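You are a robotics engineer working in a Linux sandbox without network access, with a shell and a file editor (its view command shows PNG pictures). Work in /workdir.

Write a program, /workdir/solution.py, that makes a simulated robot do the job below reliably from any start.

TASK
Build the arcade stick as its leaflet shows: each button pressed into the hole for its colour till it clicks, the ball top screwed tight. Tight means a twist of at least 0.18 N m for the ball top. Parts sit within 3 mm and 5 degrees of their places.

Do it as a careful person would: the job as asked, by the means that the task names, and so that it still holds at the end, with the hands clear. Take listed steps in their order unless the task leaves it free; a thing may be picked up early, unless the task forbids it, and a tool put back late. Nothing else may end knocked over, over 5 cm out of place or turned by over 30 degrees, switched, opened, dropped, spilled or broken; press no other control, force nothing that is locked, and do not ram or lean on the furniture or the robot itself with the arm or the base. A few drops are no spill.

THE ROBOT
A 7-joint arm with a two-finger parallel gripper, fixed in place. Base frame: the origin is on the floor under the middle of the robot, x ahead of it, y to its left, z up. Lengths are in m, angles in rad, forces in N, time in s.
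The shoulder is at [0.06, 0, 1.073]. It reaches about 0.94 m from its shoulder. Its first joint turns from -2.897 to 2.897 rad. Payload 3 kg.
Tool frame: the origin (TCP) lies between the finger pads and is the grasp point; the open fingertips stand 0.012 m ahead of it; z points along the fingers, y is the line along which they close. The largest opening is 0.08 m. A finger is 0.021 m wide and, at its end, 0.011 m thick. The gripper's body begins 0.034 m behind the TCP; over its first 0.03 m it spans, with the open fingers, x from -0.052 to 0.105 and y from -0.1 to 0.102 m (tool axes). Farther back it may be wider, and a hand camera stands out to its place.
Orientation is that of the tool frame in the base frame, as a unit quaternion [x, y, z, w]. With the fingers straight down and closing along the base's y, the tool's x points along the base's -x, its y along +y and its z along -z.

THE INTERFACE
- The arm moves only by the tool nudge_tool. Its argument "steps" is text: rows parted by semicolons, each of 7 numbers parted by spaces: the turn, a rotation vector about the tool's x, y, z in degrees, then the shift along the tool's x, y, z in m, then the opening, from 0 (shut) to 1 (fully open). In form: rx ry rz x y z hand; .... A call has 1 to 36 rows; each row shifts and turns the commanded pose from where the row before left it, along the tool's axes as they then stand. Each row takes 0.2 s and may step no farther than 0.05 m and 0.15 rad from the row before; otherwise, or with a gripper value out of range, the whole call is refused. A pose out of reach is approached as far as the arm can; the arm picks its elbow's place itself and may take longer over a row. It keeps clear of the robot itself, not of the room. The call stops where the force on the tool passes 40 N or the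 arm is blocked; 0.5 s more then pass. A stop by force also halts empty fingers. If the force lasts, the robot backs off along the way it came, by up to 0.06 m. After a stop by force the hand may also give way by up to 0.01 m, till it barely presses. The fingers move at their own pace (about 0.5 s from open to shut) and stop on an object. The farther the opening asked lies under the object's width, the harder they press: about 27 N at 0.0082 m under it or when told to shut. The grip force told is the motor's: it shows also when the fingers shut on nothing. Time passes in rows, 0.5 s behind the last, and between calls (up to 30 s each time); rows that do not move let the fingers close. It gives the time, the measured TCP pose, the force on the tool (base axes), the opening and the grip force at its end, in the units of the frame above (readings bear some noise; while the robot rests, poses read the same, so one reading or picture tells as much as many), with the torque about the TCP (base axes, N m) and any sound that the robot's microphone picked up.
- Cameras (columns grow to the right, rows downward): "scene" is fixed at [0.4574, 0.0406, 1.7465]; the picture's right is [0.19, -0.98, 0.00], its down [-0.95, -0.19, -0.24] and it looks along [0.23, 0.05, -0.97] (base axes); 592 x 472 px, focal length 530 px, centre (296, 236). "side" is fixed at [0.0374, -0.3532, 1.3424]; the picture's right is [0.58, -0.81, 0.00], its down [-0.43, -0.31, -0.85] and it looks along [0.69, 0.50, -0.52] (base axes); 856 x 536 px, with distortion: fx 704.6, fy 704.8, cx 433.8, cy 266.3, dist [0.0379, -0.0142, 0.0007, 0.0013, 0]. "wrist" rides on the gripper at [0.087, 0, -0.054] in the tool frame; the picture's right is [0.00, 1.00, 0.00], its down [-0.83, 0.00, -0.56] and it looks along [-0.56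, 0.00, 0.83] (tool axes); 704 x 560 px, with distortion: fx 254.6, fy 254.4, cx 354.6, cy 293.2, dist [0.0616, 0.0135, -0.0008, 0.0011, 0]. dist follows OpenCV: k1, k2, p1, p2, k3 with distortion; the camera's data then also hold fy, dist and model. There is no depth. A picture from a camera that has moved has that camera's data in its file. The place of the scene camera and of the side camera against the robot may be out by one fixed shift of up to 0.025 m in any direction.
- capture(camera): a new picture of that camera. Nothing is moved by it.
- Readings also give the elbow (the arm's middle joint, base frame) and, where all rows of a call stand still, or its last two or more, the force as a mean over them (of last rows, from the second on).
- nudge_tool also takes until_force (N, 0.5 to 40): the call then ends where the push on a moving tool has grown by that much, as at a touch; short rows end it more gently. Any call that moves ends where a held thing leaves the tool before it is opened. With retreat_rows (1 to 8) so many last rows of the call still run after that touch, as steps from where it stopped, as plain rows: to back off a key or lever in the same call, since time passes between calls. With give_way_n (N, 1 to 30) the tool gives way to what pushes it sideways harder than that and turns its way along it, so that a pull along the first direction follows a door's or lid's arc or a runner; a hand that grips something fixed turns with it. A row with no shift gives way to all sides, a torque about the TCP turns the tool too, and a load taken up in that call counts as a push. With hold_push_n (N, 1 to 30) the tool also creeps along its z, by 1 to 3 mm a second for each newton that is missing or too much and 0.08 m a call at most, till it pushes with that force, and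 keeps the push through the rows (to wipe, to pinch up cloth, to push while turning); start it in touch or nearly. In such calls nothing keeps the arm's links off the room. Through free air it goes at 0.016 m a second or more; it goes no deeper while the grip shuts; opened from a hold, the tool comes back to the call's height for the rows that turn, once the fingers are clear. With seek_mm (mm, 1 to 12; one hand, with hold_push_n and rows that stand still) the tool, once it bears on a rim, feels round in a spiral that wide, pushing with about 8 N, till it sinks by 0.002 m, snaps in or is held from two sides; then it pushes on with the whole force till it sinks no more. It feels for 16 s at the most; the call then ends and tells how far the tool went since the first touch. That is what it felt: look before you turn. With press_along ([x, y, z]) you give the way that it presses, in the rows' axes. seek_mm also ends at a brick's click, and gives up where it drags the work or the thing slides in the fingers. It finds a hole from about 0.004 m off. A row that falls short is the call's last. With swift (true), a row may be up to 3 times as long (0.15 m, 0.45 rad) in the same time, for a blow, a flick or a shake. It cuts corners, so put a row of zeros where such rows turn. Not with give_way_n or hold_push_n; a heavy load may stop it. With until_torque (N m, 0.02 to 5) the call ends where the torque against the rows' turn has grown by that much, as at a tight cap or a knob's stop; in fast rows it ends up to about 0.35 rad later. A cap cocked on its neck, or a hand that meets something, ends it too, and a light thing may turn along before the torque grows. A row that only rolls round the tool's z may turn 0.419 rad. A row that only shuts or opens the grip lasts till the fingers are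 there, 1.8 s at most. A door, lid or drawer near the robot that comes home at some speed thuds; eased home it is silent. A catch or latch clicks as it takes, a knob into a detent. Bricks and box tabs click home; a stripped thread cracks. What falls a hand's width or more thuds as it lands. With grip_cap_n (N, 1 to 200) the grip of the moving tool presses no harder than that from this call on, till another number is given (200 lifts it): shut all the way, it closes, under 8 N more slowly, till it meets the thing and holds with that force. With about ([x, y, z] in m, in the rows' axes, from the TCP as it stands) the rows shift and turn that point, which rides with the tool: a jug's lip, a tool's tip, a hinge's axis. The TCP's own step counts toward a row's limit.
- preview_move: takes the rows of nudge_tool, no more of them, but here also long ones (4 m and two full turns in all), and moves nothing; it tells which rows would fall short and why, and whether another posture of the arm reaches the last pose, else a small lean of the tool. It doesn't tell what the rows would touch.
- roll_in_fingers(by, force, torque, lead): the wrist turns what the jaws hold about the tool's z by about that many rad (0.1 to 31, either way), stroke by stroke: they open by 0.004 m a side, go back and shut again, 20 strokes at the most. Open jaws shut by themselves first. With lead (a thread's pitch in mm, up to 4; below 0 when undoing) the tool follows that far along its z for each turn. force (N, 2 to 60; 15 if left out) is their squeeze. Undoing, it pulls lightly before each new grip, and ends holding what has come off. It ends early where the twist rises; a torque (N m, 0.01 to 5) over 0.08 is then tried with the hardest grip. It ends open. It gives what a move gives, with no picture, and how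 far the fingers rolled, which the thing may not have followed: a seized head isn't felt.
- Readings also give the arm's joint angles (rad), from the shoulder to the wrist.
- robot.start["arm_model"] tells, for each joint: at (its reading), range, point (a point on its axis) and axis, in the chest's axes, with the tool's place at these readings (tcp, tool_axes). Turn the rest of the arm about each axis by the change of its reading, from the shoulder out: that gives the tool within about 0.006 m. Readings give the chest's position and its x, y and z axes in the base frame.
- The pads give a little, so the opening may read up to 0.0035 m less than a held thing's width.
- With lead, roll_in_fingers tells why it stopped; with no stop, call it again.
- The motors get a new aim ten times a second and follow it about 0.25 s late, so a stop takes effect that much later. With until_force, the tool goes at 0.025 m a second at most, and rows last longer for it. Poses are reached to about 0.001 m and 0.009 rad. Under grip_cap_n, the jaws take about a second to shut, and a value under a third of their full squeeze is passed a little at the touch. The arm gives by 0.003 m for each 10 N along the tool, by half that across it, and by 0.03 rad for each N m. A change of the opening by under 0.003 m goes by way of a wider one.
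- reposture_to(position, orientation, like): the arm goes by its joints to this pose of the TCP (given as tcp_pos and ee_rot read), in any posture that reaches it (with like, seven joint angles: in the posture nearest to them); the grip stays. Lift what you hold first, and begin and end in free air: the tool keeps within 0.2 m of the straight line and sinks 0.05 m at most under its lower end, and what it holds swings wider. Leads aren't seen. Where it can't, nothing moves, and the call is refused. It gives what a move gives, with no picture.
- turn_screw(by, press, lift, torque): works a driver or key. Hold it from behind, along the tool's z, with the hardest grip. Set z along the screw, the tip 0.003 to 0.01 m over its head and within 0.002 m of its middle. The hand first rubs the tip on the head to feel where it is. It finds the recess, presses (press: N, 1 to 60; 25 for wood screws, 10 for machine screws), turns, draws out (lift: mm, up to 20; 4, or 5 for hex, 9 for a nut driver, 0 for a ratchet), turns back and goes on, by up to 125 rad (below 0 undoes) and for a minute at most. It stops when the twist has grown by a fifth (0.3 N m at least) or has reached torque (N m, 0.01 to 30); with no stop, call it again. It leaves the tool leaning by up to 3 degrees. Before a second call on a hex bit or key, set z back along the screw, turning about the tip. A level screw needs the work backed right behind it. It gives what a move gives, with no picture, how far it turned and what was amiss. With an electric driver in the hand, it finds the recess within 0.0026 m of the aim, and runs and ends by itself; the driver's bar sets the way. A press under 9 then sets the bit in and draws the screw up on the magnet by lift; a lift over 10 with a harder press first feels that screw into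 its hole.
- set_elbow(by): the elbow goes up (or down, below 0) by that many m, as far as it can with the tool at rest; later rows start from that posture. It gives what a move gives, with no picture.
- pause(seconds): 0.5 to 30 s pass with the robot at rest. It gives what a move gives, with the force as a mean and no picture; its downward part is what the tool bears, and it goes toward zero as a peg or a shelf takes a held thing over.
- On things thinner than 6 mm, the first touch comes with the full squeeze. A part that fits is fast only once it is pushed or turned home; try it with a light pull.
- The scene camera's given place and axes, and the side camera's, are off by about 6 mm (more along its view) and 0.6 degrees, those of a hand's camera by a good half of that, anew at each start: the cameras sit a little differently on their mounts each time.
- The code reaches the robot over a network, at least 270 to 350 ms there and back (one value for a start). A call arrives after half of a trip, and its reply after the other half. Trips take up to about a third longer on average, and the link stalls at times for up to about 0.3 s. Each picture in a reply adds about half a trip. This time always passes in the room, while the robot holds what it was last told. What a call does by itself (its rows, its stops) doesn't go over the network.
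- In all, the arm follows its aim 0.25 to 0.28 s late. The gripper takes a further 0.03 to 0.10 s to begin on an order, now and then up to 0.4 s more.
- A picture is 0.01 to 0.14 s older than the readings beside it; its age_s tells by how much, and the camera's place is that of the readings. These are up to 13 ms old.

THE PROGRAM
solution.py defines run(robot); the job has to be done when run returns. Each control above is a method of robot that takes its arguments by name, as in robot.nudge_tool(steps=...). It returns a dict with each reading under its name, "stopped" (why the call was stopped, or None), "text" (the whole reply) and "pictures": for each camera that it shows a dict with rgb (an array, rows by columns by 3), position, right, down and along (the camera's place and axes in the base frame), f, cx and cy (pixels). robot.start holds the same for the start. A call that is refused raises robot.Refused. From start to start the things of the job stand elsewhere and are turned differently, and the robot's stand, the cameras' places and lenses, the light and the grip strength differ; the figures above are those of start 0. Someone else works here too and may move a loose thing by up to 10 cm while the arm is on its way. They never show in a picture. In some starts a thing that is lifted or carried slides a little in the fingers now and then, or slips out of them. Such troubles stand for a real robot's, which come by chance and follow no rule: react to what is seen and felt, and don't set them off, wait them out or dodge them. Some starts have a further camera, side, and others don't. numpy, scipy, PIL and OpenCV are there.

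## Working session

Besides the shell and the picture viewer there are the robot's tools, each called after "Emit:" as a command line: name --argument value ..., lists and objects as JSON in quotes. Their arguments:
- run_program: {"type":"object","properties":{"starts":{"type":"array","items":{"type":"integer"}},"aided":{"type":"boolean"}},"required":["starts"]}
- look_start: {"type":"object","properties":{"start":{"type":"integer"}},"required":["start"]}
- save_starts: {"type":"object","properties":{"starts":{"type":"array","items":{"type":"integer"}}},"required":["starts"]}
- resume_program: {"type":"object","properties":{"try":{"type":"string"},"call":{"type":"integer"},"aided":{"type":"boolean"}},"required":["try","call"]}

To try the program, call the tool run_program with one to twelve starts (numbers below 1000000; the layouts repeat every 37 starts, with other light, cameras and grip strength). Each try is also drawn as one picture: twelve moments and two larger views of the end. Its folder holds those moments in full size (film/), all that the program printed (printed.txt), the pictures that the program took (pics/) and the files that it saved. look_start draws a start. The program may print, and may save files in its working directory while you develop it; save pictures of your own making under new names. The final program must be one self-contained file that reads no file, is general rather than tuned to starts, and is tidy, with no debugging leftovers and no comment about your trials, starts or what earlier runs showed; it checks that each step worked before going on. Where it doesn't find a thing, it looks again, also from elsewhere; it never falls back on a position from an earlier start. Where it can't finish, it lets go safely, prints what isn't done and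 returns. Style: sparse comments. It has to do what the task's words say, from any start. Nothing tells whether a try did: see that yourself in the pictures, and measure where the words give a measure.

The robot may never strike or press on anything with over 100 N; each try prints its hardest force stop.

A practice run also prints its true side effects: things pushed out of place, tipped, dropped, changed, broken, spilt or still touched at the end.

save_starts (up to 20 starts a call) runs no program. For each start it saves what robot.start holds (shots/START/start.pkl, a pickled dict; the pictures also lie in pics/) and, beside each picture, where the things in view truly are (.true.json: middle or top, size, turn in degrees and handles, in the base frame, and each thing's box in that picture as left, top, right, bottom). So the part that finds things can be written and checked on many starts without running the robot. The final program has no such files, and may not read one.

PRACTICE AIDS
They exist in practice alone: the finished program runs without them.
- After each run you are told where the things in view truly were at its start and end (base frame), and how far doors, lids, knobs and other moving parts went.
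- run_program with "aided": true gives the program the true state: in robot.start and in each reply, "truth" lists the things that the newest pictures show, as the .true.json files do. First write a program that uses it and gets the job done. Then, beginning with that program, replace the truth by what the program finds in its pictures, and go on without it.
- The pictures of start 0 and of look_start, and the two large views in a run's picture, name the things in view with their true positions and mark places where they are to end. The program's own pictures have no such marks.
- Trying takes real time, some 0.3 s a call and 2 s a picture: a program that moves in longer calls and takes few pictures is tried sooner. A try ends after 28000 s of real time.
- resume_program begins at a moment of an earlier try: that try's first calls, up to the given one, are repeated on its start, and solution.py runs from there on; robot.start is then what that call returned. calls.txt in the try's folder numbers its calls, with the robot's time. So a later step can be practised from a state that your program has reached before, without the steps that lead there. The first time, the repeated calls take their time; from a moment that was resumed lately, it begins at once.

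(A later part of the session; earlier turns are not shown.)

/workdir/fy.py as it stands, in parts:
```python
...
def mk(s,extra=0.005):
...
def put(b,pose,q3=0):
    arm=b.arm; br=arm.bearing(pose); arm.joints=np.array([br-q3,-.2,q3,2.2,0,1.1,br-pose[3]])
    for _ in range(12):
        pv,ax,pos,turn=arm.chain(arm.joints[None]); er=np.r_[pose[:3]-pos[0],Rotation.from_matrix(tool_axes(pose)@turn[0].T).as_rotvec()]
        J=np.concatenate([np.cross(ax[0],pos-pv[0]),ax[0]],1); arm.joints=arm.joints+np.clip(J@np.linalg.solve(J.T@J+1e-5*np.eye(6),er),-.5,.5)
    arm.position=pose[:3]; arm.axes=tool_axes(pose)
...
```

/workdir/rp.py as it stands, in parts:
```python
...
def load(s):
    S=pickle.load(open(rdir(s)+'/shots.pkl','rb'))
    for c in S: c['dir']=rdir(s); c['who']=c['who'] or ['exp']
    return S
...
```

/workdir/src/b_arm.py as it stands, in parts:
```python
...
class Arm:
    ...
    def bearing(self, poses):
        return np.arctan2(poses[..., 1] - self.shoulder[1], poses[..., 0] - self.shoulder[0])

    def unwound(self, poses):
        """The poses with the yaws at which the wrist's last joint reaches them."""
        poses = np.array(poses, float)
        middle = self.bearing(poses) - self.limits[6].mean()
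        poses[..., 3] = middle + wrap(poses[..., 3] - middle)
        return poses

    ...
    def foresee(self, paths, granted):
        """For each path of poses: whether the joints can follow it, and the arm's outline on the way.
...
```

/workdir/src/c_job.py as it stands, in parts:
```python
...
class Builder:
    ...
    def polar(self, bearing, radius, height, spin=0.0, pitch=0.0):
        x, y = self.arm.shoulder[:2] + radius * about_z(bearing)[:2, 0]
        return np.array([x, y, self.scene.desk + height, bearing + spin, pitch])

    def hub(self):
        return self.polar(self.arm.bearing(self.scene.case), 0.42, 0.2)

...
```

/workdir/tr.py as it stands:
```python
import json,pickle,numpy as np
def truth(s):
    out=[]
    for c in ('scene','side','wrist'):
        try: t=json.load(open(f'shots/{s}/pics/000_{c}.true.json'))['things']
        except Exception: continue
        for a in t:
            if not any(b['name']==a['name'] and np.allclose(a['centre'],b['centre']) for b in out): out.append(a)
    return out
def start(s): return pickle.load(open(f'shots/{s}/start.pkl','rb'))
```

```bash
cd /workdir && cat src/c_job.py | sed -n 1,360p
```

```text
class Failed(Exception):
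    """The job cannot be finished."""


class Setback(Exception):
    """A step went wrong and is to be begun again."""


TIGHT = 0.26
CRUISE = 0.14
DESK_GAP = 4
WRIST_RADIUS = 0.056
SLOW = 2 * MM  # a row's step where something might be touched
YAWS = np.radians(np.arange(0, 360, 7.5))
PITCHES = np.radians(np.arange(-35, 55, 5))


def upright_pitch(axis):
    """The pitch at which an axis, given in the tool's frame, is most nearly upright."""
    return np.arctan2(axis[..., 0], 0.2 * axis[..., 1] ** 2 - axis[..., 2])


class Builder:
    def __init__(self, robot):
        self.robot, self.arm, self.scene = robot, Arm(robot), Scene()
        self.held = None  # a Part in the tool's frame
        self.held_width, self.heap, self.false_starts = 0.0, None, 0

    # Looking and moving

    def carried(self):
        if self.held is None:
            return None
        return Part(self.held.kind, self.arm.position + self.arm.axes @ self.held.centre, self.arm.axes @ self.held.axis)

    def look(self):
        return self.scene.prepare(self.arm.capture())

    def observe(self):
        view = self.look()
        view.case_seen = self.scene.update(view, self.carried())
        return view

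    def polar(self, bearing, radius, height, spin=0.0, pitch=0.0):
        x, y = self.arm.shoulder[:2] + radius * about_z(bearing)[:2, 0]
        return np.array([x, y, self.scene.desk + height, bearing + spin, pitch])

    def hub(self):
        return self.polar(self.arm.bearing(self.scene.case), 0.42, 0.2)

    def gaps(self, poses, gap, but=None):
        points = poses[:, None, :3] + hand_points(gap) @ tool_axes(poses).transpose(0, 2, 1)
        return self.scene.gaps(points, but)

    def routes(self, goals, by_hub):
        """Waypoints to each goal: up, across (turning at the hub if asked) and down."""
        here, cruise = np.tile(self.arm.pose, (len(goals), 1)), self.scene.desk + CRUISE
        up, over = (at_height(poses, np.maximum(poses[:, 2], cruise)) for poses in (here, goals))
        if not by_hub:
            there = self.is_over(goals)
            up[there], over[there] = here[there], at_height(goals[there], here[0, 2])
            return np.stack([here, up, over, goals], 1)
        hub = self.hub()
        turns = [np.c_[np.tile(hub[:3], (len(goals), 1)), poses[:, 3] - self.arm.bearing(poses) + hub[3], poses[:, 4]]
                 for poses in (here, goals)]
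        return np.stack([here, up, *turns, over, goals], 1)

    def plan(self, goals, costs, gap, but=None, wanted=8 * MM):
        """The cheapest goal that the arm can get to without touching anything: its index and its route."""
        goals = self.arm.unwound(goals)
        gaps = self.gaps(goals, gap, but)
        costs = costs + (np.clip(1 - gaps / wanted, 0, 1) ** 2).sum(1)
        costs = costs + 0.08 * np.abs(goals[:, 3] - self.arm.bearing(goals) + self.arm.joints[6])
        order = [i for i in np.argsort(costs) if gaps[i].min() > 0]
        for first in range(0, len(order), 60):
            batch, options = order[first:first + 60], []
            for by_hub in (False, True):
                routes = self.routes(goals[batch], by_hub)
                counts = (3, 8, 16, 8, 4) if by_hub else (3, 24, 4)
                paths = np.concatenate([np.linspace(routes[:, k], routes[:, k + 1], n + 1, axis=1)[:, 1:]
                                        for k, n in enumerate(counts)], 1)
                able, balls = self.arm.foresee(paths, counts[0])
                room = np.min(self.scene.room_gaps(balls)[::3], (0, 3)) - WRIST_RADIUS
                able &= room.min(1) > min(8 * MM, room[:, 0].max())
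                options += [(costs[batch[k]] + 0.15 * by_hub + np.clip(1 - room[k, -1] / 0.03, 0, 1) ** 2,
                             batch[k], routes[k], paths[k, 2:-3]) for k in np.flatnonzero(able)]
            for _, index, route, path in sorted(options, key=lambda option: option[0]):
                across = self.gaps(path, max(gap, self.arm.width)).min(1)
                if across.min() > min(across[0], across[-1], 6 * MM) - MM:
                    return index, route
        raise Setback("no free way")

    def move(self, *waypoints, **options):
        """Moves through free air."""
        stopped = self.arm.move(*waypoints, **options)
        self.check_hold()
        if stopped:
            raise Setback(stopped)

    def feel(self, goal, step=SLOW, force=4.0):
        """Goes sideways, then slowly up or down to a pose, and tells whether something was touched on the way."""
        stopped = self.arm.move(at_height(goal, self.arm.position[2]), goal, step=step, until_force=force)
        self.check_hold()
        return bool(stopped)

    def check_hold(self):
        if self.held and self.arm.width < 0.5 * self.held_width:
            self.scene.lose(self.held.kind)
            self.held = None
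            raise Setback("the part slipped out of the fingers")

    def travel(self, goals, costs=0.0):
        _, route = self.plan(np.atleast_2d(goals), costs, self.arm.width, wanted=30 * MM)
        self.move(*route[1:])

    def is_over(self, goals):
        change = goals - self.arm.pose
        return (np.linalg.norm(change[..., :2], axis=-1) < 10 * MM) & (np.abs(wrap(change[..., 3:])).max(-1) < 0.04)

    def yaws(self):
        """The yaws to choose from, and a bonus for keeping the present one."""
        across = self.scene.walls[0][0]
        yaws = np.append(YAWS + np.arctan2(across[1], across[0]), self.arm.pose[3])
        bonus = np.append(np.zeros(len(YAWS)), -0.3)
        if self.held and self.held.kind == "ball":
            spin = wrap(yaws - self.arm.bearing(to_world(self.scene.case, SHAFT)) - 2.6)
            return yaws[np.abs(spin) < 0.7], bonus[np.abs(spin) < 0.7]
        return yaws, bonus

    def rise(self):
        self.arm.move(at_height(self.arm.pose, max(self.arm.position[2], self.scene.desk + CRUISE)), step=0.015)

    def regroup(self, twist=0.0):
        """Takes the hand to the hub and sets the elbow anew."""
        hub = raised(self.hub(), 0.08)
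        try:
            self.travel(hub)
        except Setback:
            self.rise()
            self.arm.move(self.routes(hub[None], True)[0, 2], hub)
        self.arm.reposture(self.arm.pose, twist)

    # Surveying

    def find_case(self):
        scene, camera = self.scene, self.robot.start["pictures"]["scene"]
        middle = self.arm.bearing(camera["position"] + camera["along"] * (scene.desk - camera["position"][2])
                                  / camera["along"][2])
        for turn in np.radians([0, -30, 30, -65, 65]):
            self.swing_to(middle + turn)
            view = self.look()
            scene.take_white(view)
            case, share, _ = scene.search_case(scene.prepare(view), view.hand, (0, 1, 2, 3))
            if share > 0.6:
                scene.case, scene.desk = case, case[2] - CASE_HEIGHT
                return
        raise Failed("the case is nowhere to be seen")

    def swing_to(self, bearing):
        """Goes round the robot to a place high over the desk."""
        arm, here = self.arm, self.arm.pose
        start = arm.bearing(here)
        ends = [start, distance(here, arm.shoulder), here[2] - self.scene.desk, here[3] - start, here[4]], [bearing, 0.36, 0.44, 0, 0]
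        way = [self.polar(*place) for place in np.linspace(*ends, 7)[1:]]
        if arm.move(*way) or arm.is_twisted():
            arm.reposture(way[-1])

    def calibrate(self):
        """Looks at the panel with the hand turned and pitched, which shows how the camera really sits."""
        scene, views, traced = self.scene, [], []
        shots = [(0, 0, 0.30), (0, 0, 0.20), (0, 30, 0.19), (90, 0, 0.17), (170, 0, 0.17), (170, -25, 0.19), (90, 15, 0.2)]
        for spin, pitch, height in shots * 4:
            radius = max(distance(scene.case, self.arm.shoulder), 0.41)
            pose = self.polar(self.arm.bearing(scene.case), radius, height, *np.radians([spin, pitch]))
            pose[:2] -= 0.02 * tool_axes(pose)[:2, 0]
            self.arm.move(pose)
            view = self.look()
            case, share, edges = scene.search_case(view, view.hand, (0, 1, 2, 3))
            if share < 0.6:
                continue
            if distance(case, scene.case) > 0.02 or abs(wrap(case[3] - scene.case[3])) > 0.04:
                views, traced = [], []
            scene.case = case
            scene.take_white(view)
            views, traced = views[1 - len(shots):] + [view], traced[1 - len(shots):] + [edges]
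            if len(views) == len(shots) and scene.calibrate(views, traced):
                return
        raise Failed("the camera could not be calibrated on the case")

    def survey(self):
        """Maps the desk from high up, then looks it over from nearer."""
        scene, views = self.scene, []
        bearing = self.arm.bearing(scene.case)
        self.arm.move(at_height(self.arm.pose, scene.desk + 0.3))
        for turn in np.radians([-25, 0, 25]):
            self.swing_to(bearing + turn)
            views.append(self.look())
        self.arm.move(np.r_[scene.case[:2], scene.desk + 0.32, bearing, 0])
        views.append(self.look())
        for view in views:
            scene.locate_case(view)
            scene.locate_stand(view)
            scene.gather(view)
        if not scene.map_desk(self.arm.shoulder):
            raise Failed("the desk could not be made out")
        for view in views:
            scene.update(view)
        self.heap = np.median([part.centre for part in scene.loose if part.kind in COLOURS] or [scene.case[:3]], 0)
        for _ in self.tour(0.15, 0.0, 0.33, over_case=False):
            pass

    def tour(self, spread, spin, extent, over_case=True):
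        """Looks over the desk round the parts, and yields after each picture."""
        scene = self.scene
        points = scene.grid.points[::4, ::4].reshape(-1, 3)
        reach, away = (np.linalg.norm(points[:, :2] - place[:2], axis=1) for place in (self.arm.shoulder, self.heap))
        covered = np.min([scene.grid.read(image, points) for image in (scene.to_mat, scene.to_sheet, -scene.off_desk)], 0)
        beside_case = box_distance(to_local(scene.case, points), CASE_HALF) > 0
        unseen = points[(covered > 0.015) & (reach < 0.9) & (away < extent) & (beside_case | over_case)]
        while len(unseen):
            near = np.linalg.norm(unseen[:, None] - unseen, axis=2) < spread
            best = np.argmax(near.sum(1) / (0.2 + np.linalg.norm(unseen - self.heap, axis=1)))
            target, unseen = unseen[near[best]].mean(0), unseen[~near[best]]
            view = near[best].sum() > 15 and self.view_from_above(target, spread + 0.07, spin)
            if view:
                scene.gather(view)
                scene.map_desk(self.arm.shoulder)
                yield view

    def find(self, kind):
        """The loose parts of a kind that have been seen from two sides, the nearest first."""
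        tours = chain(self.tour(0.13, 0.0, 0.45), self.tour(0.12, np.pi, 0.45), self.tour(0.15, np.pi / 2, 0.8))
        tried = []
        while True:
            parts = sorted((part for part in self.scene.loose if part.kind == kind),
                           key=lambda part: distance(part.centre, self.arm.position))
            if any(part.confirmed for part in parts):
                return [part for part in parts if part.confirmed]
            for part in parts:
                tries = sum(distance(part.centre, place) < 0.06 for place in tried)
                if tries < 3:
                    tried.append(part.centre)
                    self.view_from_above(part.centre, 0.2, (0, np.pi / 2, np.pi)[tries])
                    break
            else:
                if next(tours, None) is None:
                    raise Failed(f"no {kind} part can be found")

    def view_from_above(self, target, height, spin):
        offsets = np.r_[[[0, 0]], 0.06 * circle(6), 0.12 * circle(8)]
        choices = lattice(np.arange(len(offsets)), np.radians([-60, 0, 60, 120, 180]), np.radians([0, 30]))
        shift = offsets[choices[:, 0].astype(int)]
        goals = np.c_[target[:2] + shift, np.full(len(shift), self.scene.desk + height),
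                      self.arm.bearing(target) + choices[:, 1], choices[:, 2]]
        try:
            self.travel(goals, 10 * np.linalg.norm(shift, axis=1) + 0.4 * np.abs(choices[:, 1] - spin)
                        + np.abs(choices[:, 2] - spin / 6))
        except Setback:
            return None
        return self.observe()

    def look_at_case(self):
        for height in (0.24, 0.36):
            view = self.view_from_above(self.scene.case[:3], height, 0.0)
            if view and view.case_seen:
                return view
        return None

    # Picking and placing

    def grasps(self, part, skew):
        """Tool poses that grip a part, their costs, and the part's axis as each takes it. A lying part that is
        taken askew turns in the fingers, till they hold it by its sides or by its ends."""
        shape, (yaws, bonus) = part.shape, self.yaws()
        if part.kind == "ball":
            part = replace(part, axis=self.scene.ball_axis)
        axes = np.tile(part.axis, (len(yaws), 1))
        if not part.stands:
            squares = np.arctan2(part.axis[1], part.axis[0]) + np.array([0, np.pi])
            skews = np.array([skew, skew, -skew, -skew])
            turned = Rotation.from_rotvec(np.outer(wrap(4 * skews) / 4, UP)).apply(part.axis)
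            any_way = slice(None if part.kind == "ball" or part.axis[2] < -0.9 else 0)
            yaws, bonus = np.r_[np.tile(squares, 2) + skews, yaws[any_way]], np.r_[np.zeros(4), bonus[any_way]]
            axes = np.r_[turned, axes[any_way]]
        ends = [1, -1] if part.kind == "sleeve" and not part.stands else [1]
        which, pitch, end = lattice(np.arange(len(yaws)), PITCHES, ends).T
        which = which.astype(int)
        poses, axes = np.c_[np.tile(part.centre, (len(pitch), 1)), yaws[which], pitch], end[:, None] * axes[which]
        costs = bonus[which] - 0.3 * self.is_over(poses)
        if part.stands:
            poses[:, 2] += shape.grip_height - shape.height / 2
        elif part.kind != "ball" and not skew:
            poses[:, :3] += axes * 6.5 * MM
        fingertips = (12 * np.cos(pitch) + 10.5 * np.abs(np.sin(pitch))) * MM
        poses[:, 2] = np.maximum(poses[:, 2], self.scene.floor_under(part.centre) + fingertips + 2.5 * MM)
        if part.stands or skew:
            return poses, costs + 1.2 * np.abs(pitch), axes
        held = np.einsum("ni,nij->nj", axes, tool_axes(poses))
        righted = np.c_[poses[:, :4], np.clip(upright_pitch(held), PITCHES[1], PITCHES[-2])]
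        lean = np.arccos(np.clip((tool_axes(righted)[:, 2] * held).sum(1), -1, 1))
        return poses, costs + 0.3 * np.abs(pitch) + 3 * lean, axes

    def plan_grasp(self, parts):
        """The first of the parts that can be got at, its axis as it is taken, the opening and the route."""
        leeways = np.array([(11, 0), (7, 0), (7, 5)]) * MM
        for skew, (slack, off_centre), part in product(np.radians([0, 90, 15, 75, 30, 60]), leeways, parts):
            if (skew and (part.stands or part.kind == "ball")) or (off_centre and not part.stands):
                continue
            goals, costs, axes = self.grasps(part, skew)
            goals[:, :2] += off_centre * np.sign(goals[:, 4:].round(3)) * np.c_[np.cos(goals[:, 3]), np.sin(goals[:, 3])]
            gap = 2 * part.shape.radius * np.cos(skew) + part.shape.height * np.sin(skew) + slack
            try:
                index, route = self.plan(goals, costs, gap, part)
            except Setback:
                continue
            return part, axes[index], gap, route
        return None

    def work_for_grasp(self, kind):
        """Where there is no grasp: looks again, tries other postures, and at last makes room."""
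        self.view_from_above(self.find(kind)[0].centre, 0.2, 0.0)
        for twist in (0.7, -0.7, 0.0):
            if self.plan_grasp(self.find(kind)):
                return
            self.regroup(twist)
        parts = self.find(kind)
        near = sorted(self.scene.loose, key=lambda other: distance(other.centre, parts[0].centre))[:4]
        if not self.plan_grasp(parts) and not any(self.drag(part) for part in near if part.confirmed):
            raise Setback("the part is out of reach")

    def drag(self, part):
        """Draws a part towards more room with the shut fingertips on its top. Tells whether there was a way to."""
        arm, (yaws, _) = self.arm, self.yaws()
        yaw, pitch = lattice(yaws, PITCHES).T
        goals = np.c_[np.tile(np.append(part.centre[:2], part.points[:, 2].max() + 3 * MM), (len(yaw), 1)), yaw, pitch]
        lowest_edge = np.c_[-np.clip(pitch / 0.35, -1, 1) * 10.5 * MM, 0 * pitch, 0 * pitch + 12 * MM]
        goals[:, :3] -= np.einsum("nij,nj->ni", tool_axes(goals), lowest_edge)
        try:
            _, route = self.plan(goals, 4 * np.abs(pitch), 0.0, part)
        except Setback:
            return False
        shifts = np.pad(np.r_[0.03 * circle(16), 0.05 * circle(16)], ((0, 0), (0, 3)))
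        ways = np.linspace(0, 1, 6)[:, None, None] * shifts
        room, costs = self.room_at((at_height(part.centre, self.scene.desk) + ways[..., :3]).reshape(-1, 3), part)
        room = room.reshape(6, -1)
        hand = self.gaps((route[-1] + ways).reshape(-1, 5), 0.0, part).reshape(6, len(shifts), -1).min((0, 2))
        free = (hand > 0) & (room.min(0) > np.minimum(room[0] - MM, part.shape.radius + 8 * MM))
        if part.kind == "washer" or not free.any():
            return False
        shift = shifts[np.argmin(costs[-len(shifts):] + 100 * ~free)]
        arm.gap = 0.0
        self.move(*route[1:-1])
        self.observe()
        if any(distance(other.centre, part.centre) < 5 * MM for other in self.scene.loose):
            if not self.feel(raised(route[-1], 3 * MM)) and self.feel(raised(route[-1], -7 * MM), 0.5 * MM, 1.5):
                arm.move(arm.pose + shift, step=3 * MM, hold_push_n=2, press_along=(-UP @ arm.axes).tolist())
            self.rise()
            self.scene.lose(part.kind)
```

```bash
cd /workdir && cat src/c_job.py | sed -n 361,700p; cat src/dbg.py
```

```text
            self.observe()
        return True

    def close_in(self, kind):
        """Brings the open fingers round a part, looking again at each stage."""
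        arm, scene, stage, case_checked = self.arm, self.scene, 0, False
        for _ in range(16):
            grasp = self.plan_grasp(self.find(kind))
            if grasp is None:
                self.work_for_grasp(kind)
                stage = 0
                continue
            part, axis, arm.gap, route = grasp
            goal = route[-1]
            if scene.case_in_doubt and stage and not case_checked:
                stage, case_checked = 0, self.look_at_case()
                continue
            if not self.is_over(goal) or stage == 0:
                self.move(*route[1:-1])
                stage = 1
            elif stage == 1 or distance(arm.position, goal) > 4 * MM:
                if self.feel(raised(goal, 0.03)):
                    raise Setback("something is in the way")
                stage = 2
            elif self.feel(goal, 1.5 * MM) and arm.position[2] > goal[2] + 4 * MM:
                raise Setback("the fingers met something")
            else:
                return part, axis
            self.observe()
        raise Setback("the part does not stay in place")

    def pick(self, kind):
        """Lifts a part, and tells whether it stood upright."""
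        arm, scene = self.arm, self.scene
        if arm.is_twisted():
            self.regroup()
        part, axis = self.close_in(kind)
        if part.centre[2] < scene.floor_under(part.centre) + 3 * MM:
            self.feel(raised(arm.pose, -5 * MM), 0.4 * MM, 2.0)
        gap, part.blur = arm.gap, 4 * MM
        arm.grip(0.0)
        narrower = np.ptp(part.shape.at(0, axis) @ arm.axes[:, 1]) - 1.2 * MM - arm.width
        if kind in BUTTONS and kind in scene.may_lie and part.stands and 3 * MM < narrower < 5 * MM:
            axis = -axis  # gripped by its body, so it stands on its head
        elif abs(narrower) > 2.2 * MM:
            arm.grip(gap)
            scene.lose(kind)
            raise Setback("the fingers missed the part")
        scene.loose.remove(part)
        self.held = Part(kind, (part.centre - arm.position) @ arm.axes * [1, 0, 1], axis @ arm.axes)
        self.held_width = arm.width
        self.move(at_height(arm.pose, scene.desk + CRUISE))
        return axis[2] > 0.95

    def pick_upright(self, kind, straight=False):
        """Picks a part up; one that lies is first stood up, and one that needs it is taken again from straight above."""
        for _ in range(8):
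            stood = self.pick(kind)
            if stood and (not straight or abs(upright_pitch(self.held.axis)) < 0.03):
                return
            self.set_down()
            if kind == "ball" and self.scene.ball_axis[2] < 1:
                self.inspect_ball()
        raise Setback("the part cannot be stood up")

    def let_go(self, gap):
        self.held = None
        self.arm.grip(gap)

    def holding_at(self, centres, yaws, pitch):
        """Tool poses that bring the held part's centre to these places."""
        poses = np.c_[np.broadcast_to(centres, (len(yaws), 3)), yaws, np.broadcast_to(pitch, len(yaws))]
        poses[:, :3] -= tool_axes(poses) @ self.held.centre
        return poses

    def room_at(self, spots, but=None):
        """The room round places on the desk, and how awkward each is for the hand."""
        scene = self.scene
        reach = np.linalg.norm(spots[:, :2] - self.arm.shoulder[:2], axis=1)
        room = np.delete(scene.gaps(spots[:, None], but), DESK_GAP, 1)
        room = np.c_[room, -scene.grid.read(scene.off_desk, spots)]
        return room.min(1), 80 * (np.clip(0.13 - room, 0, 1) ** 2).sum(1) + 6 * np.clip(np.abs(reach - 0.48) - 0.1, 0, 1)

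    def free_spots(self):
        """Some places on the desk with room all round, and their costs."""
        spots = self.scene.grid.points[::4, ::4].reshape(-1, 3)
        room, costs = self.room_at(spots)
        costs += 0.2 * np.linalg.norm(spots[:, :2] - self.arm.position[:2], axis=1) + 10 * (room < 0.03)
        best = []
        for i in np.argsort(costs):
            if len(best) < 8 and all(distance(spots[i], spots[other]) > 0.045 for other in best):
                best.append(i)
        return spots[best], costs[best]

    def set_down(self):
        """Puts the held part on a free piece of desk, as upright as the hand allows."""
        arm, scene, part = self.arm, self.scene, self.held
        gap, wanted = self.held_width + 8 * MM, upright_pitch(part.axis)
        if part.kind != "ball" and not PITCHES[0] - 0.25 < wanted < PITCHES[-1] + 0.25:
            wanted -= np.copysign(np.pi / 2, wanted)  # lay it down, as it would only topple
        pitches = np.append(PITCHES, np.clip(wanted, PITCHES[0], PITCHES[-1]))
        for stage in range(6):
            spots, costs = self.free_spots()
            spot, yaw, pitch = lattice(np.arange(len(spots)), np.append(YAWS[::2], arm.pose[3]), pitches).T
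            spot = spot.astype(int)
            goals = self.holding_at(spots[spot], yaw, pitch)
            goals[:, 2] -= ((part.points - part.centre) @ tool_axes(goals)[:, 2].T).min(0)
            costs = costs[spot] + 3 * np.abs(pitch - wanted) + 0.5 * (np.linalg.norm(goals[:, :2] - arm.position[:2], axis=1) > 0.005)
            _, route = self.plan(goals, costs, gap)
            if stage and self.is_over(route[-1]):
                break
            self.move(*route[1:-1])
            self.observe()
        if not self.feel(raised(route[-1], 6 * MM)):
            self.feel(raised(route[-1], -2 * MM), 0.6 * MM, 2.0)
        placed = self.carried()
        placed.axis = UP if placed.axis[2] > 0.9 else placed.axis
        if part.kind == "ball":
            scene.ball_axis, scene.ball_evidence, placed.axis = placed.axis, 0.3, UP
        placed.confirmed, placed.sight = placed.stands, UP
        scene.loose.append(placed)
        self.let_go(gap)
        self.move(raised(arm.pose, 0.03), step=0.01)
        self.observe()

    def inspect_ball(self):
        """Looks at the ball from low down, on one side after another, till its hole shows clearly."""
        scene, pitches = self.scene, np.radians([-30, -25, -20, -10, 0])
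        for yaw in np.arctan2(scene.ball_axis[1], scene.ball_axis[0]) + np.radians([0, 60, 120, 180, 240, 300]):
            if scene.ball_evidence > 0.4:
                break
            ball = self.find("ball")[0]
            goals = np.c_[np.tile(ball.centre + 8 * MM * UP, (len(pitches), 1)), 0 * pitches + yaw, pitches]
            try:
                _, route = self.plan(goals, 4 * pitches, 0.08, ball)
            except Setback:
                continue
            self.arm.gap = 0.08
            self.move(*route[1:-1])
            self.observe()
            if any(part.kind == "ball" and distance(part.centre, ball.centre) < 8 * MM for part in scene.loose):
                self.feel(route[-1])
                scene.follow_ball(self.look(), ball)

    def line_up(self, local, entry, heights):
        """Brings the held part over a place of the case, its underside just over the entry height. Gives the
        pose at which the underside would be level with the panel, and the least of the heights that is free."""
        arm, scene, stage = self.arm, self.scene, 0
        for _ in range(10):
            yaws, bonus = self.yaws()
            which, height = lattice(np.arange(len(yaws)), heights).T
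            which = which.astype(int)
            centres = to_world(scene.case, local) + (height[:, None] + self.held.shape.height / 2) * UP
            index, route = self.plan(self.holding_at(centres, yaws[which], upright_pitch(self.held.axis)),
                                     bonus[which] + 150 * (height - min(heights)), self.held_width + 6 * MM)
            level = raised(route[-1], -height[index])
            if not self.is_over(level) or stage == 0:
                self.move(*route[1:-1])
                stage = 1
            elif stage == 1 or distance(arm.position, level) > 3 * MM:
                if self.feel(raised(level, entry + 9 * MM)):
                    raise Setback("something is in the way")
                stage = 2
            else:
                return level, height[index]
            if not self.observe().case_seen:
                if stage == 1:
                    self.look_at_case()
                stage = 0
        raise Setback("the case cannot be made out")

    def seek(self):
        """Feels for the way in with the held part, and pushes it lightly down."""
        self.arm.nudge([[0] * 6] * 2, hold_push_n=3, seek_mm=5, press_along=(-UP @ self.arm.axes).tolist())
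        self.check_hold()

    def insert(self, local, entry, lip, heights):
        """Lowers the held part past the lip on which it could catch, and lets it go."""
        arm = self.arm
        for _ in range(3):
            level, lowest = self.line_up(local, entry, heights)
            if self.feel(raised(level, lowest), MM, 2.5):
                self.seek()
            if arm.position[2] - level[2] < max(lip - 3 * MM, lowest + 1.5 * MM):
                self.let_go(self.held_width + 6 * MM)
                self.move(raised(arm.pose, 0.02), step=0.01)
                return
            self.move(raised(level, entry + 9 * MM), step=0.005)
        raise Setback("the part does not go in")

    def press_home(self, hole):
        """Presses a button with the shut fingers till it clicks."""
        arm, scene = self.arm, self.scene
        top = to_world(scene.case, HOLES[hole]) + (SHAPES["teal"].height - BUTTON_DEPTH + 12 * MM) * UP
        yaws, bonus = self.yaws()
        _, route = self.plan(np.c_[np.tile(top + 4 * MM * UP, (len(yaws), 1)), yaws, 0 * yaws], bonus, 0.0)
        goal, arm.gap = raised(route[-1], -4 * MM), 0.0
        self.move(*route[1:-1], raised(goal, 0.02))
        for force in (4, 10, 18, 26):
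            if "snap" in arm.heard or not self.feel(raised(goal, -0.01), MM, force):
                break
            self.move(raised(arm.pose, 5 * MM))
        self.move(raised(goal, 0.02))
        if "snap" not in arm.heard:
            raise Setback("the button does not click")

    def start_thread(self):
        """Sets the ball on the shaft and turns it till a light pull shows that the thread has taken."""
        arm = self.arm
        for _ in range(2):
            level, _ = self.line_up(SHAFT, SHAFT_HEIGHT, [SHAFT_HEIGHT - 10 * MM])
            if not self.feel(raised(level, SHAFT_HEIGHT - 9 * MM), 0.6 * MM, 2.0):
                raise Setback("the ball does not meet the shaft")
            self.seek()
            self.look()
            if arm.position[2] - level[2] < SHAFT_HEIGHT - 2.5 * MM:
                turns = np.linspace(0, -3.0, 16)[1:]
                arm.follow(self.holding_at(self.carried().centre, arm.pose[3] + turns, arm.pose[4]), hold_push_n=4)
                self.check_hold()
                top = arm.position[2]
                if self.feel(raised(arm.pose, 5 * MM), 0.5 * MM, 3.0):
                    self.move(at_height(arm.pose, top))
                    return True
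            self.move(raised(arm.pose, 0.015), step=0.005)
        return False

    def tighten(self):
        """Screws the ball down till the twist reaches TIGHT."""
        arm = self.arm
        if not self.held:
            yaws, bonus = self.yaws()
            centre = to_world(self.scene.case, STEPS[-1][1]) + 5 * MM * UP
            _, route = self.plan(np.c_[np.tile(centre, (len(yaws), 1)), yaws, 0 * yaws], bonus, 0.05)
            arm.gap = 0.05
            self.move(*route[1:-1])
            if self.feel(route[-1]):
                raise Setback("the fingers met something")
        self.held = None
        for _ in range(4):
            stopped = arm.read(self.robot.roll_in_fingers(by=20, force=20, torque=TIGHT, lead=1.0))
            if stopped:
                break
        arm.grip(0.05)
        self.move(raised(arm.pose, 0.06), step=0.01)
        if "torque asked for" not in (stopped or ""):
            raise Setback(stopped or "the ball does not get tight")

    def bring(self, step):
        kind = STEPS[step][0]
        self.pick_upright(kind, straight=kind == "ball")
        self.arm.heard = ""
        if kind in BUTTONS:
            self.insert(HOLES[step], 0.0, 0.0, np.array([-11, -9, -7, -5, -3.5]) * MM)
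        elif kind == "sleeve":
            self.insert(SHAFT, SHAFT_HEIGHT, 25 * MM, np.array([4]) * MM)
        elif kind == "washer":
            self.insert(SHAFT, SHAFT_HEIGHT, 28 * MM, np.array([8, 10, 12, 15, 18]) * MM)
        elif not self.start_thread():
            self.set_down()
            self.false_starts += 1
            self.scene.ball_evidence = 0.25 / self.false_starts  # a wrong guess, too, turns the hole into view
            self.inspect_ball()
            raise Setback("the thread does not take")

    def is_in_place(self, step):
        """Looks for a step's part on the case, if need be from several sides."""
        for spin in (0.0, np.pi / 2, np.pi):
            view = self.view_from_above(to_world(self.scene.case, STEPS[step][1]), 0.19, spin)
            if view and view.case_seen and self.scene.shows_in_place(view, step):
                return True
        return False

    def fit(self, step):
        """Does one step of the leaflet. After a setback the part may be on the case already."""
        kind = STEPS[step][0]
        for attempt in range(8):
            try:
                if attempt:
                    self.recover()
                if not (attempt and self.is_in_place(step)):
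                    self.bring(step)
                if kind in BUTTONS:
                    return self.press_home(step)
                if kind == "ball":
                    self.tighten()
                if self.is_in_place(step):
                    return None
                raise Setback("the part is not seen in its place")
            except Setback as setback:
                reason = setback
        raise Failed(reason)

    def recover(self):
        self.rise()
        self.check_hold()
        self.observe()
        self.regroup()
        self.look_at_case()
        if self.held:
            self.set_down()

    def build(self):
        self.find_case()
        self.calibrate()
        self.survey()
        while self.scene.done < len(STEPS):
            self.fit(self.scene.done)
            self.scene.done += 1

    def withdraw(self):
        """Puts down what the hand holds and takes the hand clear."""
        self.rise()
        if self.held:
            try:
                self.set_down()
            except Setback:
                self.arm.move(at_height(self.arm.pose, self.scene.desk), step=MM, until_force=3)
                self.let_go(self.held_width + 8 * MM)
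            self.rise()


def run(robot):
    builder = Builder(robot)
    try:
        builder.build()
        print("The arcade stick is built.")
    except (Failed, Setback, robot.Refused) as trouble:
        print(f"Stopped: {trouble}.")
        print("Not done:", ", ".join(kind + " button" * (kind in BUTTONS) for kind, _ in STEPS[builder.scene.done:]))
        builder.withdraw()


# ---- practice-only tracing
import pickle, time, traceback, sys
np.set_printoptions(suppress=True, precision=1, linewidth=200)
LOG = open('log.txt', 'w'); SHOTS = []
def say(*a): print(*a, file=LOG, flush=True)
class Spy:
    def __init__(s, robot): s.r = robot; s.start = robot.start; s.Refused = robot.Refused; s.truth = None; s.n = 0; s.t = 0
    def __getattr__(s, name):
        f = getattr(s.r, name)
        def call(**k):
            r = f(**k); s.n += 1
            if name == 'capture': s.truth = r.get('truth'); s.pic = r['pictures']['wrist']; return r
            if 'tcp_pos' not in r: return r
            s.t = r['time']
            skip = ('time','tcp_pos','ee_rot','ft_force','moment','grip_width','grip_force','joint angles','elbow','joints allow','chest','stops so far')
            extra = [l for l in r['text'].split('\n') if not l.startswith(skip)]
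            fr = sys._getframe(1); who = []
            while fr: who.append(fr.f_code.co_name); fr = fr.f_back
            who = [w for w in who if w in vars(Builder) and w != 'attempt'][:3]
            say(s.n, name[:5], '<'.join(who), 't%.0f' % s.t, 'rows', k.get('steps','').count(';')+1, np.array(r['tcp_pos'])*1000, 'F', r['ft_force'], 'Mz', r['moment'][2], 'w%.1f' % (r['grip_width']*1000), 'q', np.array(r['joint angles']), extra or '', r['stopped'] or '')
            return r
        return call
_look, _observe, _plan, _run = Builder.look, Builder.observe, Builder.plan, run
NAME = {'start':'small','sleeve':'shaft','washer':'dust','ball':'ball'}
def terr(b, p):
    T = [a for a in b.robot.truth or [] if a['name'].startswith(NAME.get(p.kind, 'arcade b'))]
    if not T: return ''
    a = min(T, key=lambda a: np.linalg.norm(p.centre - a['centre'])); return 'err%s tilt%d' % ((p.centre - a['centre'])*1000, a['tilt'])
def look(b):
    v = _look(b); sc = b.scene; fr = sys._getframe(1); who = []
    while fr: who.append(fr.f_code.co_name); fr = fr.f_back
    who = [w for w in who if w in vars(Builder) and w not in ('attempt', 'observe')][:2]
    pic = dict(b.robot.pic); pic['rgb'] = cv2.imencode('.png', pic['rgb'])[1]
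    SHOTS.append(dict(pic=pic, p=v.tool_position, R=v.tool_axes, w=v.gap, truth=b.robot.truth, n=b.robot.n, who=who, held=b.held and (b.held.kind, b.held.centre, b.held.axis),
        state=dict(correction=sc.correction, edge_bias=sc.edge_bias, white=sc.white, desk=sc.desk, case=sc.case, stand=sc.stand, done=sc.done, may_lie=set(sc.may_lie))))
    say(b.robot.n, 'LOOK #%d' % (len(SHOTS)-1), who, 'cpu%.0f' % time.process_time(), ('held ' + b.held.kind + ' ' + terr(b, b.carried())) if b.held else '')
    if b.held:
        a = min([a for a in b.robot.truth or [] if a['name'].startswith(NAME.get(b.held.kind, 'arcade b'))], key=lambda a: np.linalg.norm(b.arm.position - a['centre']), default=None)
        if a: say('    in hand', (a['centre'] - b.arm.position) @ b.arm.axes * 1000, 'believed', b.held.centre * 1000)
    return v
ORACLE = False
def observe(b):
    v = _observe(b); sc = b.scene
    if ORACLE:
        for kind in ('start', 'sleeve', 'washer'):
            a = next((a for a in b.robot.truth or [] if a['name'].startswith(NAME[kind])), None)
            if a and sc.count_loose(kind) and not (b.held and b.held.kind == kind) and a['tilt'] < 10:
                sc.loose = [p for p in sc.loose if p.kind != kind and distance(p.centre, np.array(a['centre'])) > .015] + [Part(kind, np.array(a['centre']), UP, .9, .001, UP, True)]
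    T = [a for a in b.robot.truth or [] if 'case' in a['name']]
    near = min(sc.loose, key=lambda p: distance(p.centre, b.arm.position), default=None)
    say('    case', 'DOUBT' if sc.case_in_doubt else v.case_seen, sc.case[:3]*1000, (sc.case[:2]-T[0]['centre'][:2])*1000 if T else '', 'loose', ' '.join(p.kind[:2]+'%d' % (p.match*100)+('L' if p.axis[2] < .9 else '')+('' if p.confirmed else '?') for p in sc.loose),
        ('ball tilt %.0f az %.0f ev %.2f' % (np.degrees(np.arccos(sc.ball_axis[2])), np.degrees(np.arctan2(sc.ball_axis[1], sc.ball_axis[0])), sc.ball_evidence)) if sc.done == 11 else '',
        ('| near %s %s %s' % (near.kind, near.centre*1000, terr(b, near))) if near and distance(near.centre, b.arm.position) < .03 else '')
    return v
def plan(b, goals, costs, gap, *a, **k):
    try: i, route = _plan(b, goals, costs, gap, *a, **k)
    except Setback:
        say('    NOPLAN', goals[0][:3]*1000, b.gaps(goals, gap, *a).max(0)*1000, 'free', (b.gaps(goals, gap, *a).min(1) > 0).sum()); raise
    g = route[-1]; say('    plan', g[:3]*1000, 'spin %.0f pitch %.0f' % (np.degrees(g[3]-b.arm.bearing(g)), np.degrees(g[4])), 'legs', len(route), 'gaps', np.minimum(b.gaps(g[None], gap, *a)[0]*1000, 99).astype(int))
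    return i, route
Builder.look, Builder.observe, Builder.plan = look, observe, plan
def sinit(s, why):
    Exception.__init__(s, why)
    if why != 'no free way': print('again@%d:' % B.robot.n, why); say('!!!! SETBACK', why); COUNT.append(why)
    if len(COUNT) == LIMIT: COUNT.append(0); raise Failed('too many setbacks for practice')
COUNT, LIMIT = [], 6
Setback.__init__ = sinit
_init = Builder.__init__
def init(b, robot):
    global B; B = b; _init(b, robot)
Builder.__init__ = init
def run(robot):
    spy = Spy(robot)
    try: _run(spy)
    except Exception: print(traceback.format_exc()[-600:]); say(traceback.format_exc())
    finally:
        print('calls', spy.n, 'pics', len(SHOTS), 'simt', spy.t, 'cpu', round(time.process_time()))
        sc = B.scene
        pickle.dump(SHOTS, open('shots.pkl', 'wb'))
        if sc.grid: pickle.dump({k: getattr(sc, k) for k in ('to_mat','to_tall','to_sheet','past_sheet_edge','off_desk','walls')} | dict(corner=sc.grid.corner), open('map.pkl', 'wb'))
```

```bash
cd /workdir && cat > fr.py <<'E'
from fy import *
b=mk(94); sc=b.scene; arm=b.arm
print(arm.limits.round(2).tolist(), arm.shoulder)
sc.loose=[]
for lim in (0.8,0.6,0.47):
    arm.limits[3,0]=lim
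    for r in (.85,.87,.89,.91,.93):
        res=[]
        for pit in (0,15,30,45):
            put(b,b.hub())
            g=b.polar(arm.bearing(b.hub()),r,0.02,0,np.radians(pit))
            routes=b.routes(arm.unwound(g[None]),False)
            paths=np.concatenate([np.linspace(routes[:,k],routes[:,k+1],n+1,axis=1)[:,1:] for k,n in enumerate((3,24,4))],1)
            able,_=arm.foresee(paths,3); res.append(int(able[0]))
        for pit in (-15,-30):
            put(b,b.hub())
            g=b.polar(arm.bearing(b.hub()),r,0.02,np.pi,np.radians(pit))
            routes=b.routes(arm.unwound(g[None]),False)
            paths=np.concatenate([np.linspace(routes[:,k],routes[:,k+1],n+1,axis=1)[:,1:] for k,n in enumerate((3,24,4))],1)
            able,_=arm.foresee(paths,3); res.append(int(able[0]))
        print(lim,r,res)
E
python fr.py; python - <<'E'
import pickle
s=pickle.load(open('/workdir/shots/0/start.pkl','rb'))
print(s['arm_model']['range'])
E
```

```text
[[-2.86, 2.86], [-1.73, 1.73], [-2.86, 2.86], [0.8, 3.04], [-2.86, 2.86], [-0.58, 3.12], [-3.65, 2.08]] [ 0.1 -0.   1.1]
0.8 0.85 [0, 0, 0, 0, 0, 0]
0.8 0.87 [0, 0, 0, 0, 0, 0]
0.8 0.89 [0, 0, 0, 0, 0, 0]
0.8 0.91 [0, 0, 0, 0, 0, 0]
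0.8 0.93 [0, 0, 0, 0, 0, 0]
0.6 0.85 [0, 0, 0, 0, 0, 0]
0.6 0.87 [0, 0, 0, 0, 0, 0]
0.6 0.89 [0, 0, 0, 0, 0, 0]
0.6 0.91 [0, 0, 0, 0, 0, 0]
0.6 0.93 [0, 0, 0, 0, 0, 0]
0.47 0.85 [0, 0, 0, 0, 0, 0]
0.47 0.87 [0, 0, 0, 0, 0, 0]
0.47 0.89 [0, 0, 0, 0, 0, 0]
0.47 0.91 [0, 0, 0, 0, 0, 0]
0.47 0.93 [0, 0, 0, 0, 0, 0]
[[-2.86234, 2.86234], [-1.72788, 1.72788], [-2.86234, 2.86234], [0.10472, 3.03687], [-2.86234, 2.86234], [-0.57596, 3.12414], [-3.64774, 2.07694]]
```

```bash
cd /workdir && sed -i 's/for pit in (0,15,30,45)/for pit in (-15,-25,-30)/; s/for pit in (-15,-30)/for pit in (20,30,40,50)/' fr.py && python fr.py
```

```text
[[-2.86, 2.86], [-1.73, 1.73], [-2.86, 2.86], [0.8, 3.04], [-2.86, 2.86], [-0.58, 3.12], [-3.65, 2.08]] [ 0.1 -0.   1.1]
0.8 0.85 [0, 1, 1, 0, 1, 1, 1]
0.8 0.87 [0, 0, 0, 0, 0, 0, 0]
0.8 0.89 [0, 0, 0, 0, 0, 0, 0]
0.8 0.91 [0, 0, 0, 0, 0, 0, 0]
0.8 0.93 [0, 0, 0, 0, 0, 0, 0]
0.6 0.85 [0, 1, 1, 1, 1, 1, 1]
0.6 0.87 [0, 0, 1, 0, 1, 1, 1]
0.6 0.89 [0, 0, 0, 0, 0, 0, 0]
0.6 0.91 [0, 0, 0, 0, 0, 0, 0]
0.6 0.93 [0, 0, 0, 0, 0, 0, 0]
0.47 0.85 [0, 1, 1, 1, 1, 1, 1]
0.47 0.87 [0, 0, 1, 0, 1, 1, 1]
0.47 0.89 [0, 0, 0, 0, 0, 0, 0]
0.47 0.91 [0, 0, 0, 0, 0, 0, 0]
0.47 0.93 [0, 0, 0, 0, 0, 0, 0]
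```

```bash
cd /workdir && python - <<'E'
import numpy as np
from tr import truth,start
rows=[]
for L in range(37):
    T=truth(L); s=start(L)
    sh=np.array(s['chest position'])+np.array(s['arm_model']['point'][0])@np.array(s['chest axes'])
    ps=[(np.linalg.norm(np.array(a['centre'][:2])-sh[:2]),a['name']) for a in T if any(k in a['name'] for k in ('button','sleeve','washer','ball top'))]
    c=[a for a in T if 'case' in a['name']][0]
    ps.sort(); rows.append((round(ps[-1][0],3),L,ps[-1][1],round(ps[0][0],3),round(np.linalg.norm(np.array(c['centre'][:2])-sh[:2]),3)))
for r in sorted(rows)[::-1]: print(r)
E
grep -n "out of reach" runs/02[5-9]*/log.txt | cut -c1-330 | head -20
```

```text
(np.float64(0.881), 10, 'arcade button', np.float64(0.605), np.float64(0.488))
(np.float64(0.872), 7, 'arcade button', np.float64(0.538), np.float64(0.486))
(np.float64(0.869), 17, 'small start button', np.float64(0.51), np.float64(0.54))
(np.float64(0.868), 0, 'small start button', np.float64(0.546), np.float64(0.511))
(np.float64(0.866), 16, 'arcade button', np.float64(0.544), np.float64(0.391))
(np.float64(0.862), 14, 'arcade button', np.float64(0.565), np.float64(0.47))
(np.float64(0.856), 34, 'arcade button', np.float64(0.478), np.float64(0.449))
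(np.float64(0.853), 18, 'small start button', np.float64(0.53), np.float64(0.497))
(np.float64(0.85), 6, 'arcade button', np.float64(0.545), np.float64(0.429))
(np.float64(0.848), 13, 'arcade button', np.float64(0.539), np.float64(0.456))
(np.float64(0.846), 25, 'shaft sleeve', np.float64(0.563), np.float64(0.518))
(np.float64(0.843), 19, 'small start button', np.float64(0.585), np.float64(0.52))
(np.float64(0.842), 3, 'ball top', np.float64(0.499), np.float64(0.445))
(np.float64(0.834), 2, 'arcade button', np.float64(0.383), np.float64(0.495))
(np.float64(0.83), 35, 'arcade button', np.float64(0.434), np.float64(0.413))
(np.float64(0.83), 30, 'arcade button', np.float64(0.53), np.float64(0.488))
(np.float64(0.827), 1, 'arcade button', np.float64(0.353), np.float64(0.521))
(np.float64(0.824), 22, 'arcade button', np.float64(0.536), np.float64(0.393))
(np.float64(0.823), 28, 'arcade button', np.float64(0.488), np.float64(0.443))
(np.float64(0.821), 11, 'ball top', np.float64(0.371), np.float64(0.499))
(np.float64(0.816), 33, 'arcade button', np.float64(0.336), np.float64(0.411))
(np.float64(0.81), 9, 'arcade button', np.float64(0.504), np.float64(0.423))
(np.float64(0.808), 32, 'arcade button', np.float64(0.381), np.float64(0.433))
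(np.float64(0.806), 27, 'arcade button', np.float64(0.427), np.float64(0.436))
(np.float64(0.802), 20, 'shaft sleeve', np.float64(0.335), np.float64(0.494))
(np.float64(0.801), 23, 'arcade button', np.float64(0.444), np.float64(0.475))
(np.float64(0.801), 12, 'arcade button', np.float64(0.408), np.float64(0.485))
(np.float64(0.801), 8, 'arcade button', np.float64(0.495), np.float64(0.416))
(np.float64(0.784), 5, 'small start button', np.float64(0.337), np.float64(0.531))
(np.float64(0.778), 36, 'arcade button', np.float64(0.457), np.float64(0.429))
(np.float64(0.774), 24, 'ball top', np.float64(0.413), np.float64(0.384))
(np.float64(0.769), 4, 'shaft sleeve', np.float64(0.503), np.float64(0.428))
(np.float64(0.747), 21, 'arcade button', np.float64(0.462), np.float64(0.466))
(np.float64(0.745), 29, 'shaft sleeve', np.float64(0.329), np.float64(0.418))
(np.float64(0.734), 31, 'arcade button', np.float64(0.357), np.float64(0.404))
(np.float64(0.653), 26, 'small start button', np.float64(0.304), np.float64(0.409))
(np.float64(0.652), 15, 'dust washer', np.float64(0.433), np.float64(0.401))
runs/025_start15/log.txt:250:!!!! SETBACK the part is out of reach
runs/025_start15/log.txt:272:!!!! SETBACK the part is out of reach
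runs/025_start15/log.txt:294:!!!! SETBACK the part is out of reach
runs/025_start15/log.txt:316:!!!! SETBACK the part is out of reach
runs/025_start15/log.txt:338:!!!! SETBACK the part is out of reach
runs/025_start15/log.txt:360:!!!! SETBACK the part is out of reach
runs/025_start35/log.txt:280:171 nudge move<move<travel t613 rows 23 [ 416.2 -141.8  930.8] F [0.5, -0.8, -0.2] Mz 0.04 w0.2 q [-2.8  0.4  2.2  2.9 -1.7  0.3 -1.6] ["out of reach, approached as far as the arm can: row 19 (row 19: the arm would meet the robot's body; short by 0.0 m and 0.087 rad)"] 
runs/025_start35/log.txt:410:!!!! SETBACK the part is out of reach
runs/025_start35/log.txt:442:!!!! SETBACK the part is out of reach
runs/025_start35/log.txt:474:!!!! SETBACK the part is out of reach
runs/025_start35/log.txt:506:!!!! SETBACK the part is out of reach
runs/025_start35/log.txt:538:!!!! SETBACK the part is out of reach
runs/025_start35/log.txt:570:!!!! SETBACK the part is out of reach
runs/027_start31/log.txt:1:1 nudge move<move<swing_to t1 rows 22 [-108.   383.   979.2] F [-0.1, 0.5, -0.3] Mz -0.01 w80.1 q [ 2.2 -0.3 -0.2  2.6 -0.1  0.8  2. ] ["out of reach, approached as far as the arm can: row 1 (row 1: the arm would meet the robot's body; short by 0.024 m and 0.0 rad)"] 
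runs/027_start35/log.txt:336:177 nudge move<move<travel t726 rows 23 [ 415.9 -142.1  931. ] F [0.8, 0.3, 0.2] Mz 0.02 w0.1 q [-2.9  0.4  2.2  2.9 -1.6  0.3 -1.7] ["out of reach, approached as far as the arm can: row 19 (row 19: the arm would meet the robot's body; short by 0.0 m and 0.105 rad)"] 
runs/028_start208/log.txt:2:1 set_e  t1 rows 1 [ -67.6  329.  1106.8] F [0.1, -0.1, 0.5] Mz -0.03 w80.3 q [-0.   1.1  2.3  2.5 -0.8  1.6 -3.6] ['out of reach, approached as far as the arm can: row 1'] 
runs/028_start208/log.txt:12:out of reach, approached as far as the arm can: row 1
runs/028_start31/log.txt:8:7 nudge move<move<swing_to t3 rows 22 [-108.8  383.6  979.2] F [-0.1, 0.5, -0.3] Mz -0.01 w80.1 q [ 2.2 -0.3 -0.2  2.6 -0.1  0.8  2. ] ["out of reach, approached as far as the arm can: row 1 (row 1: the arm would meet the robot's body; short by 0.024 m and 0.0 rad)"] 
```

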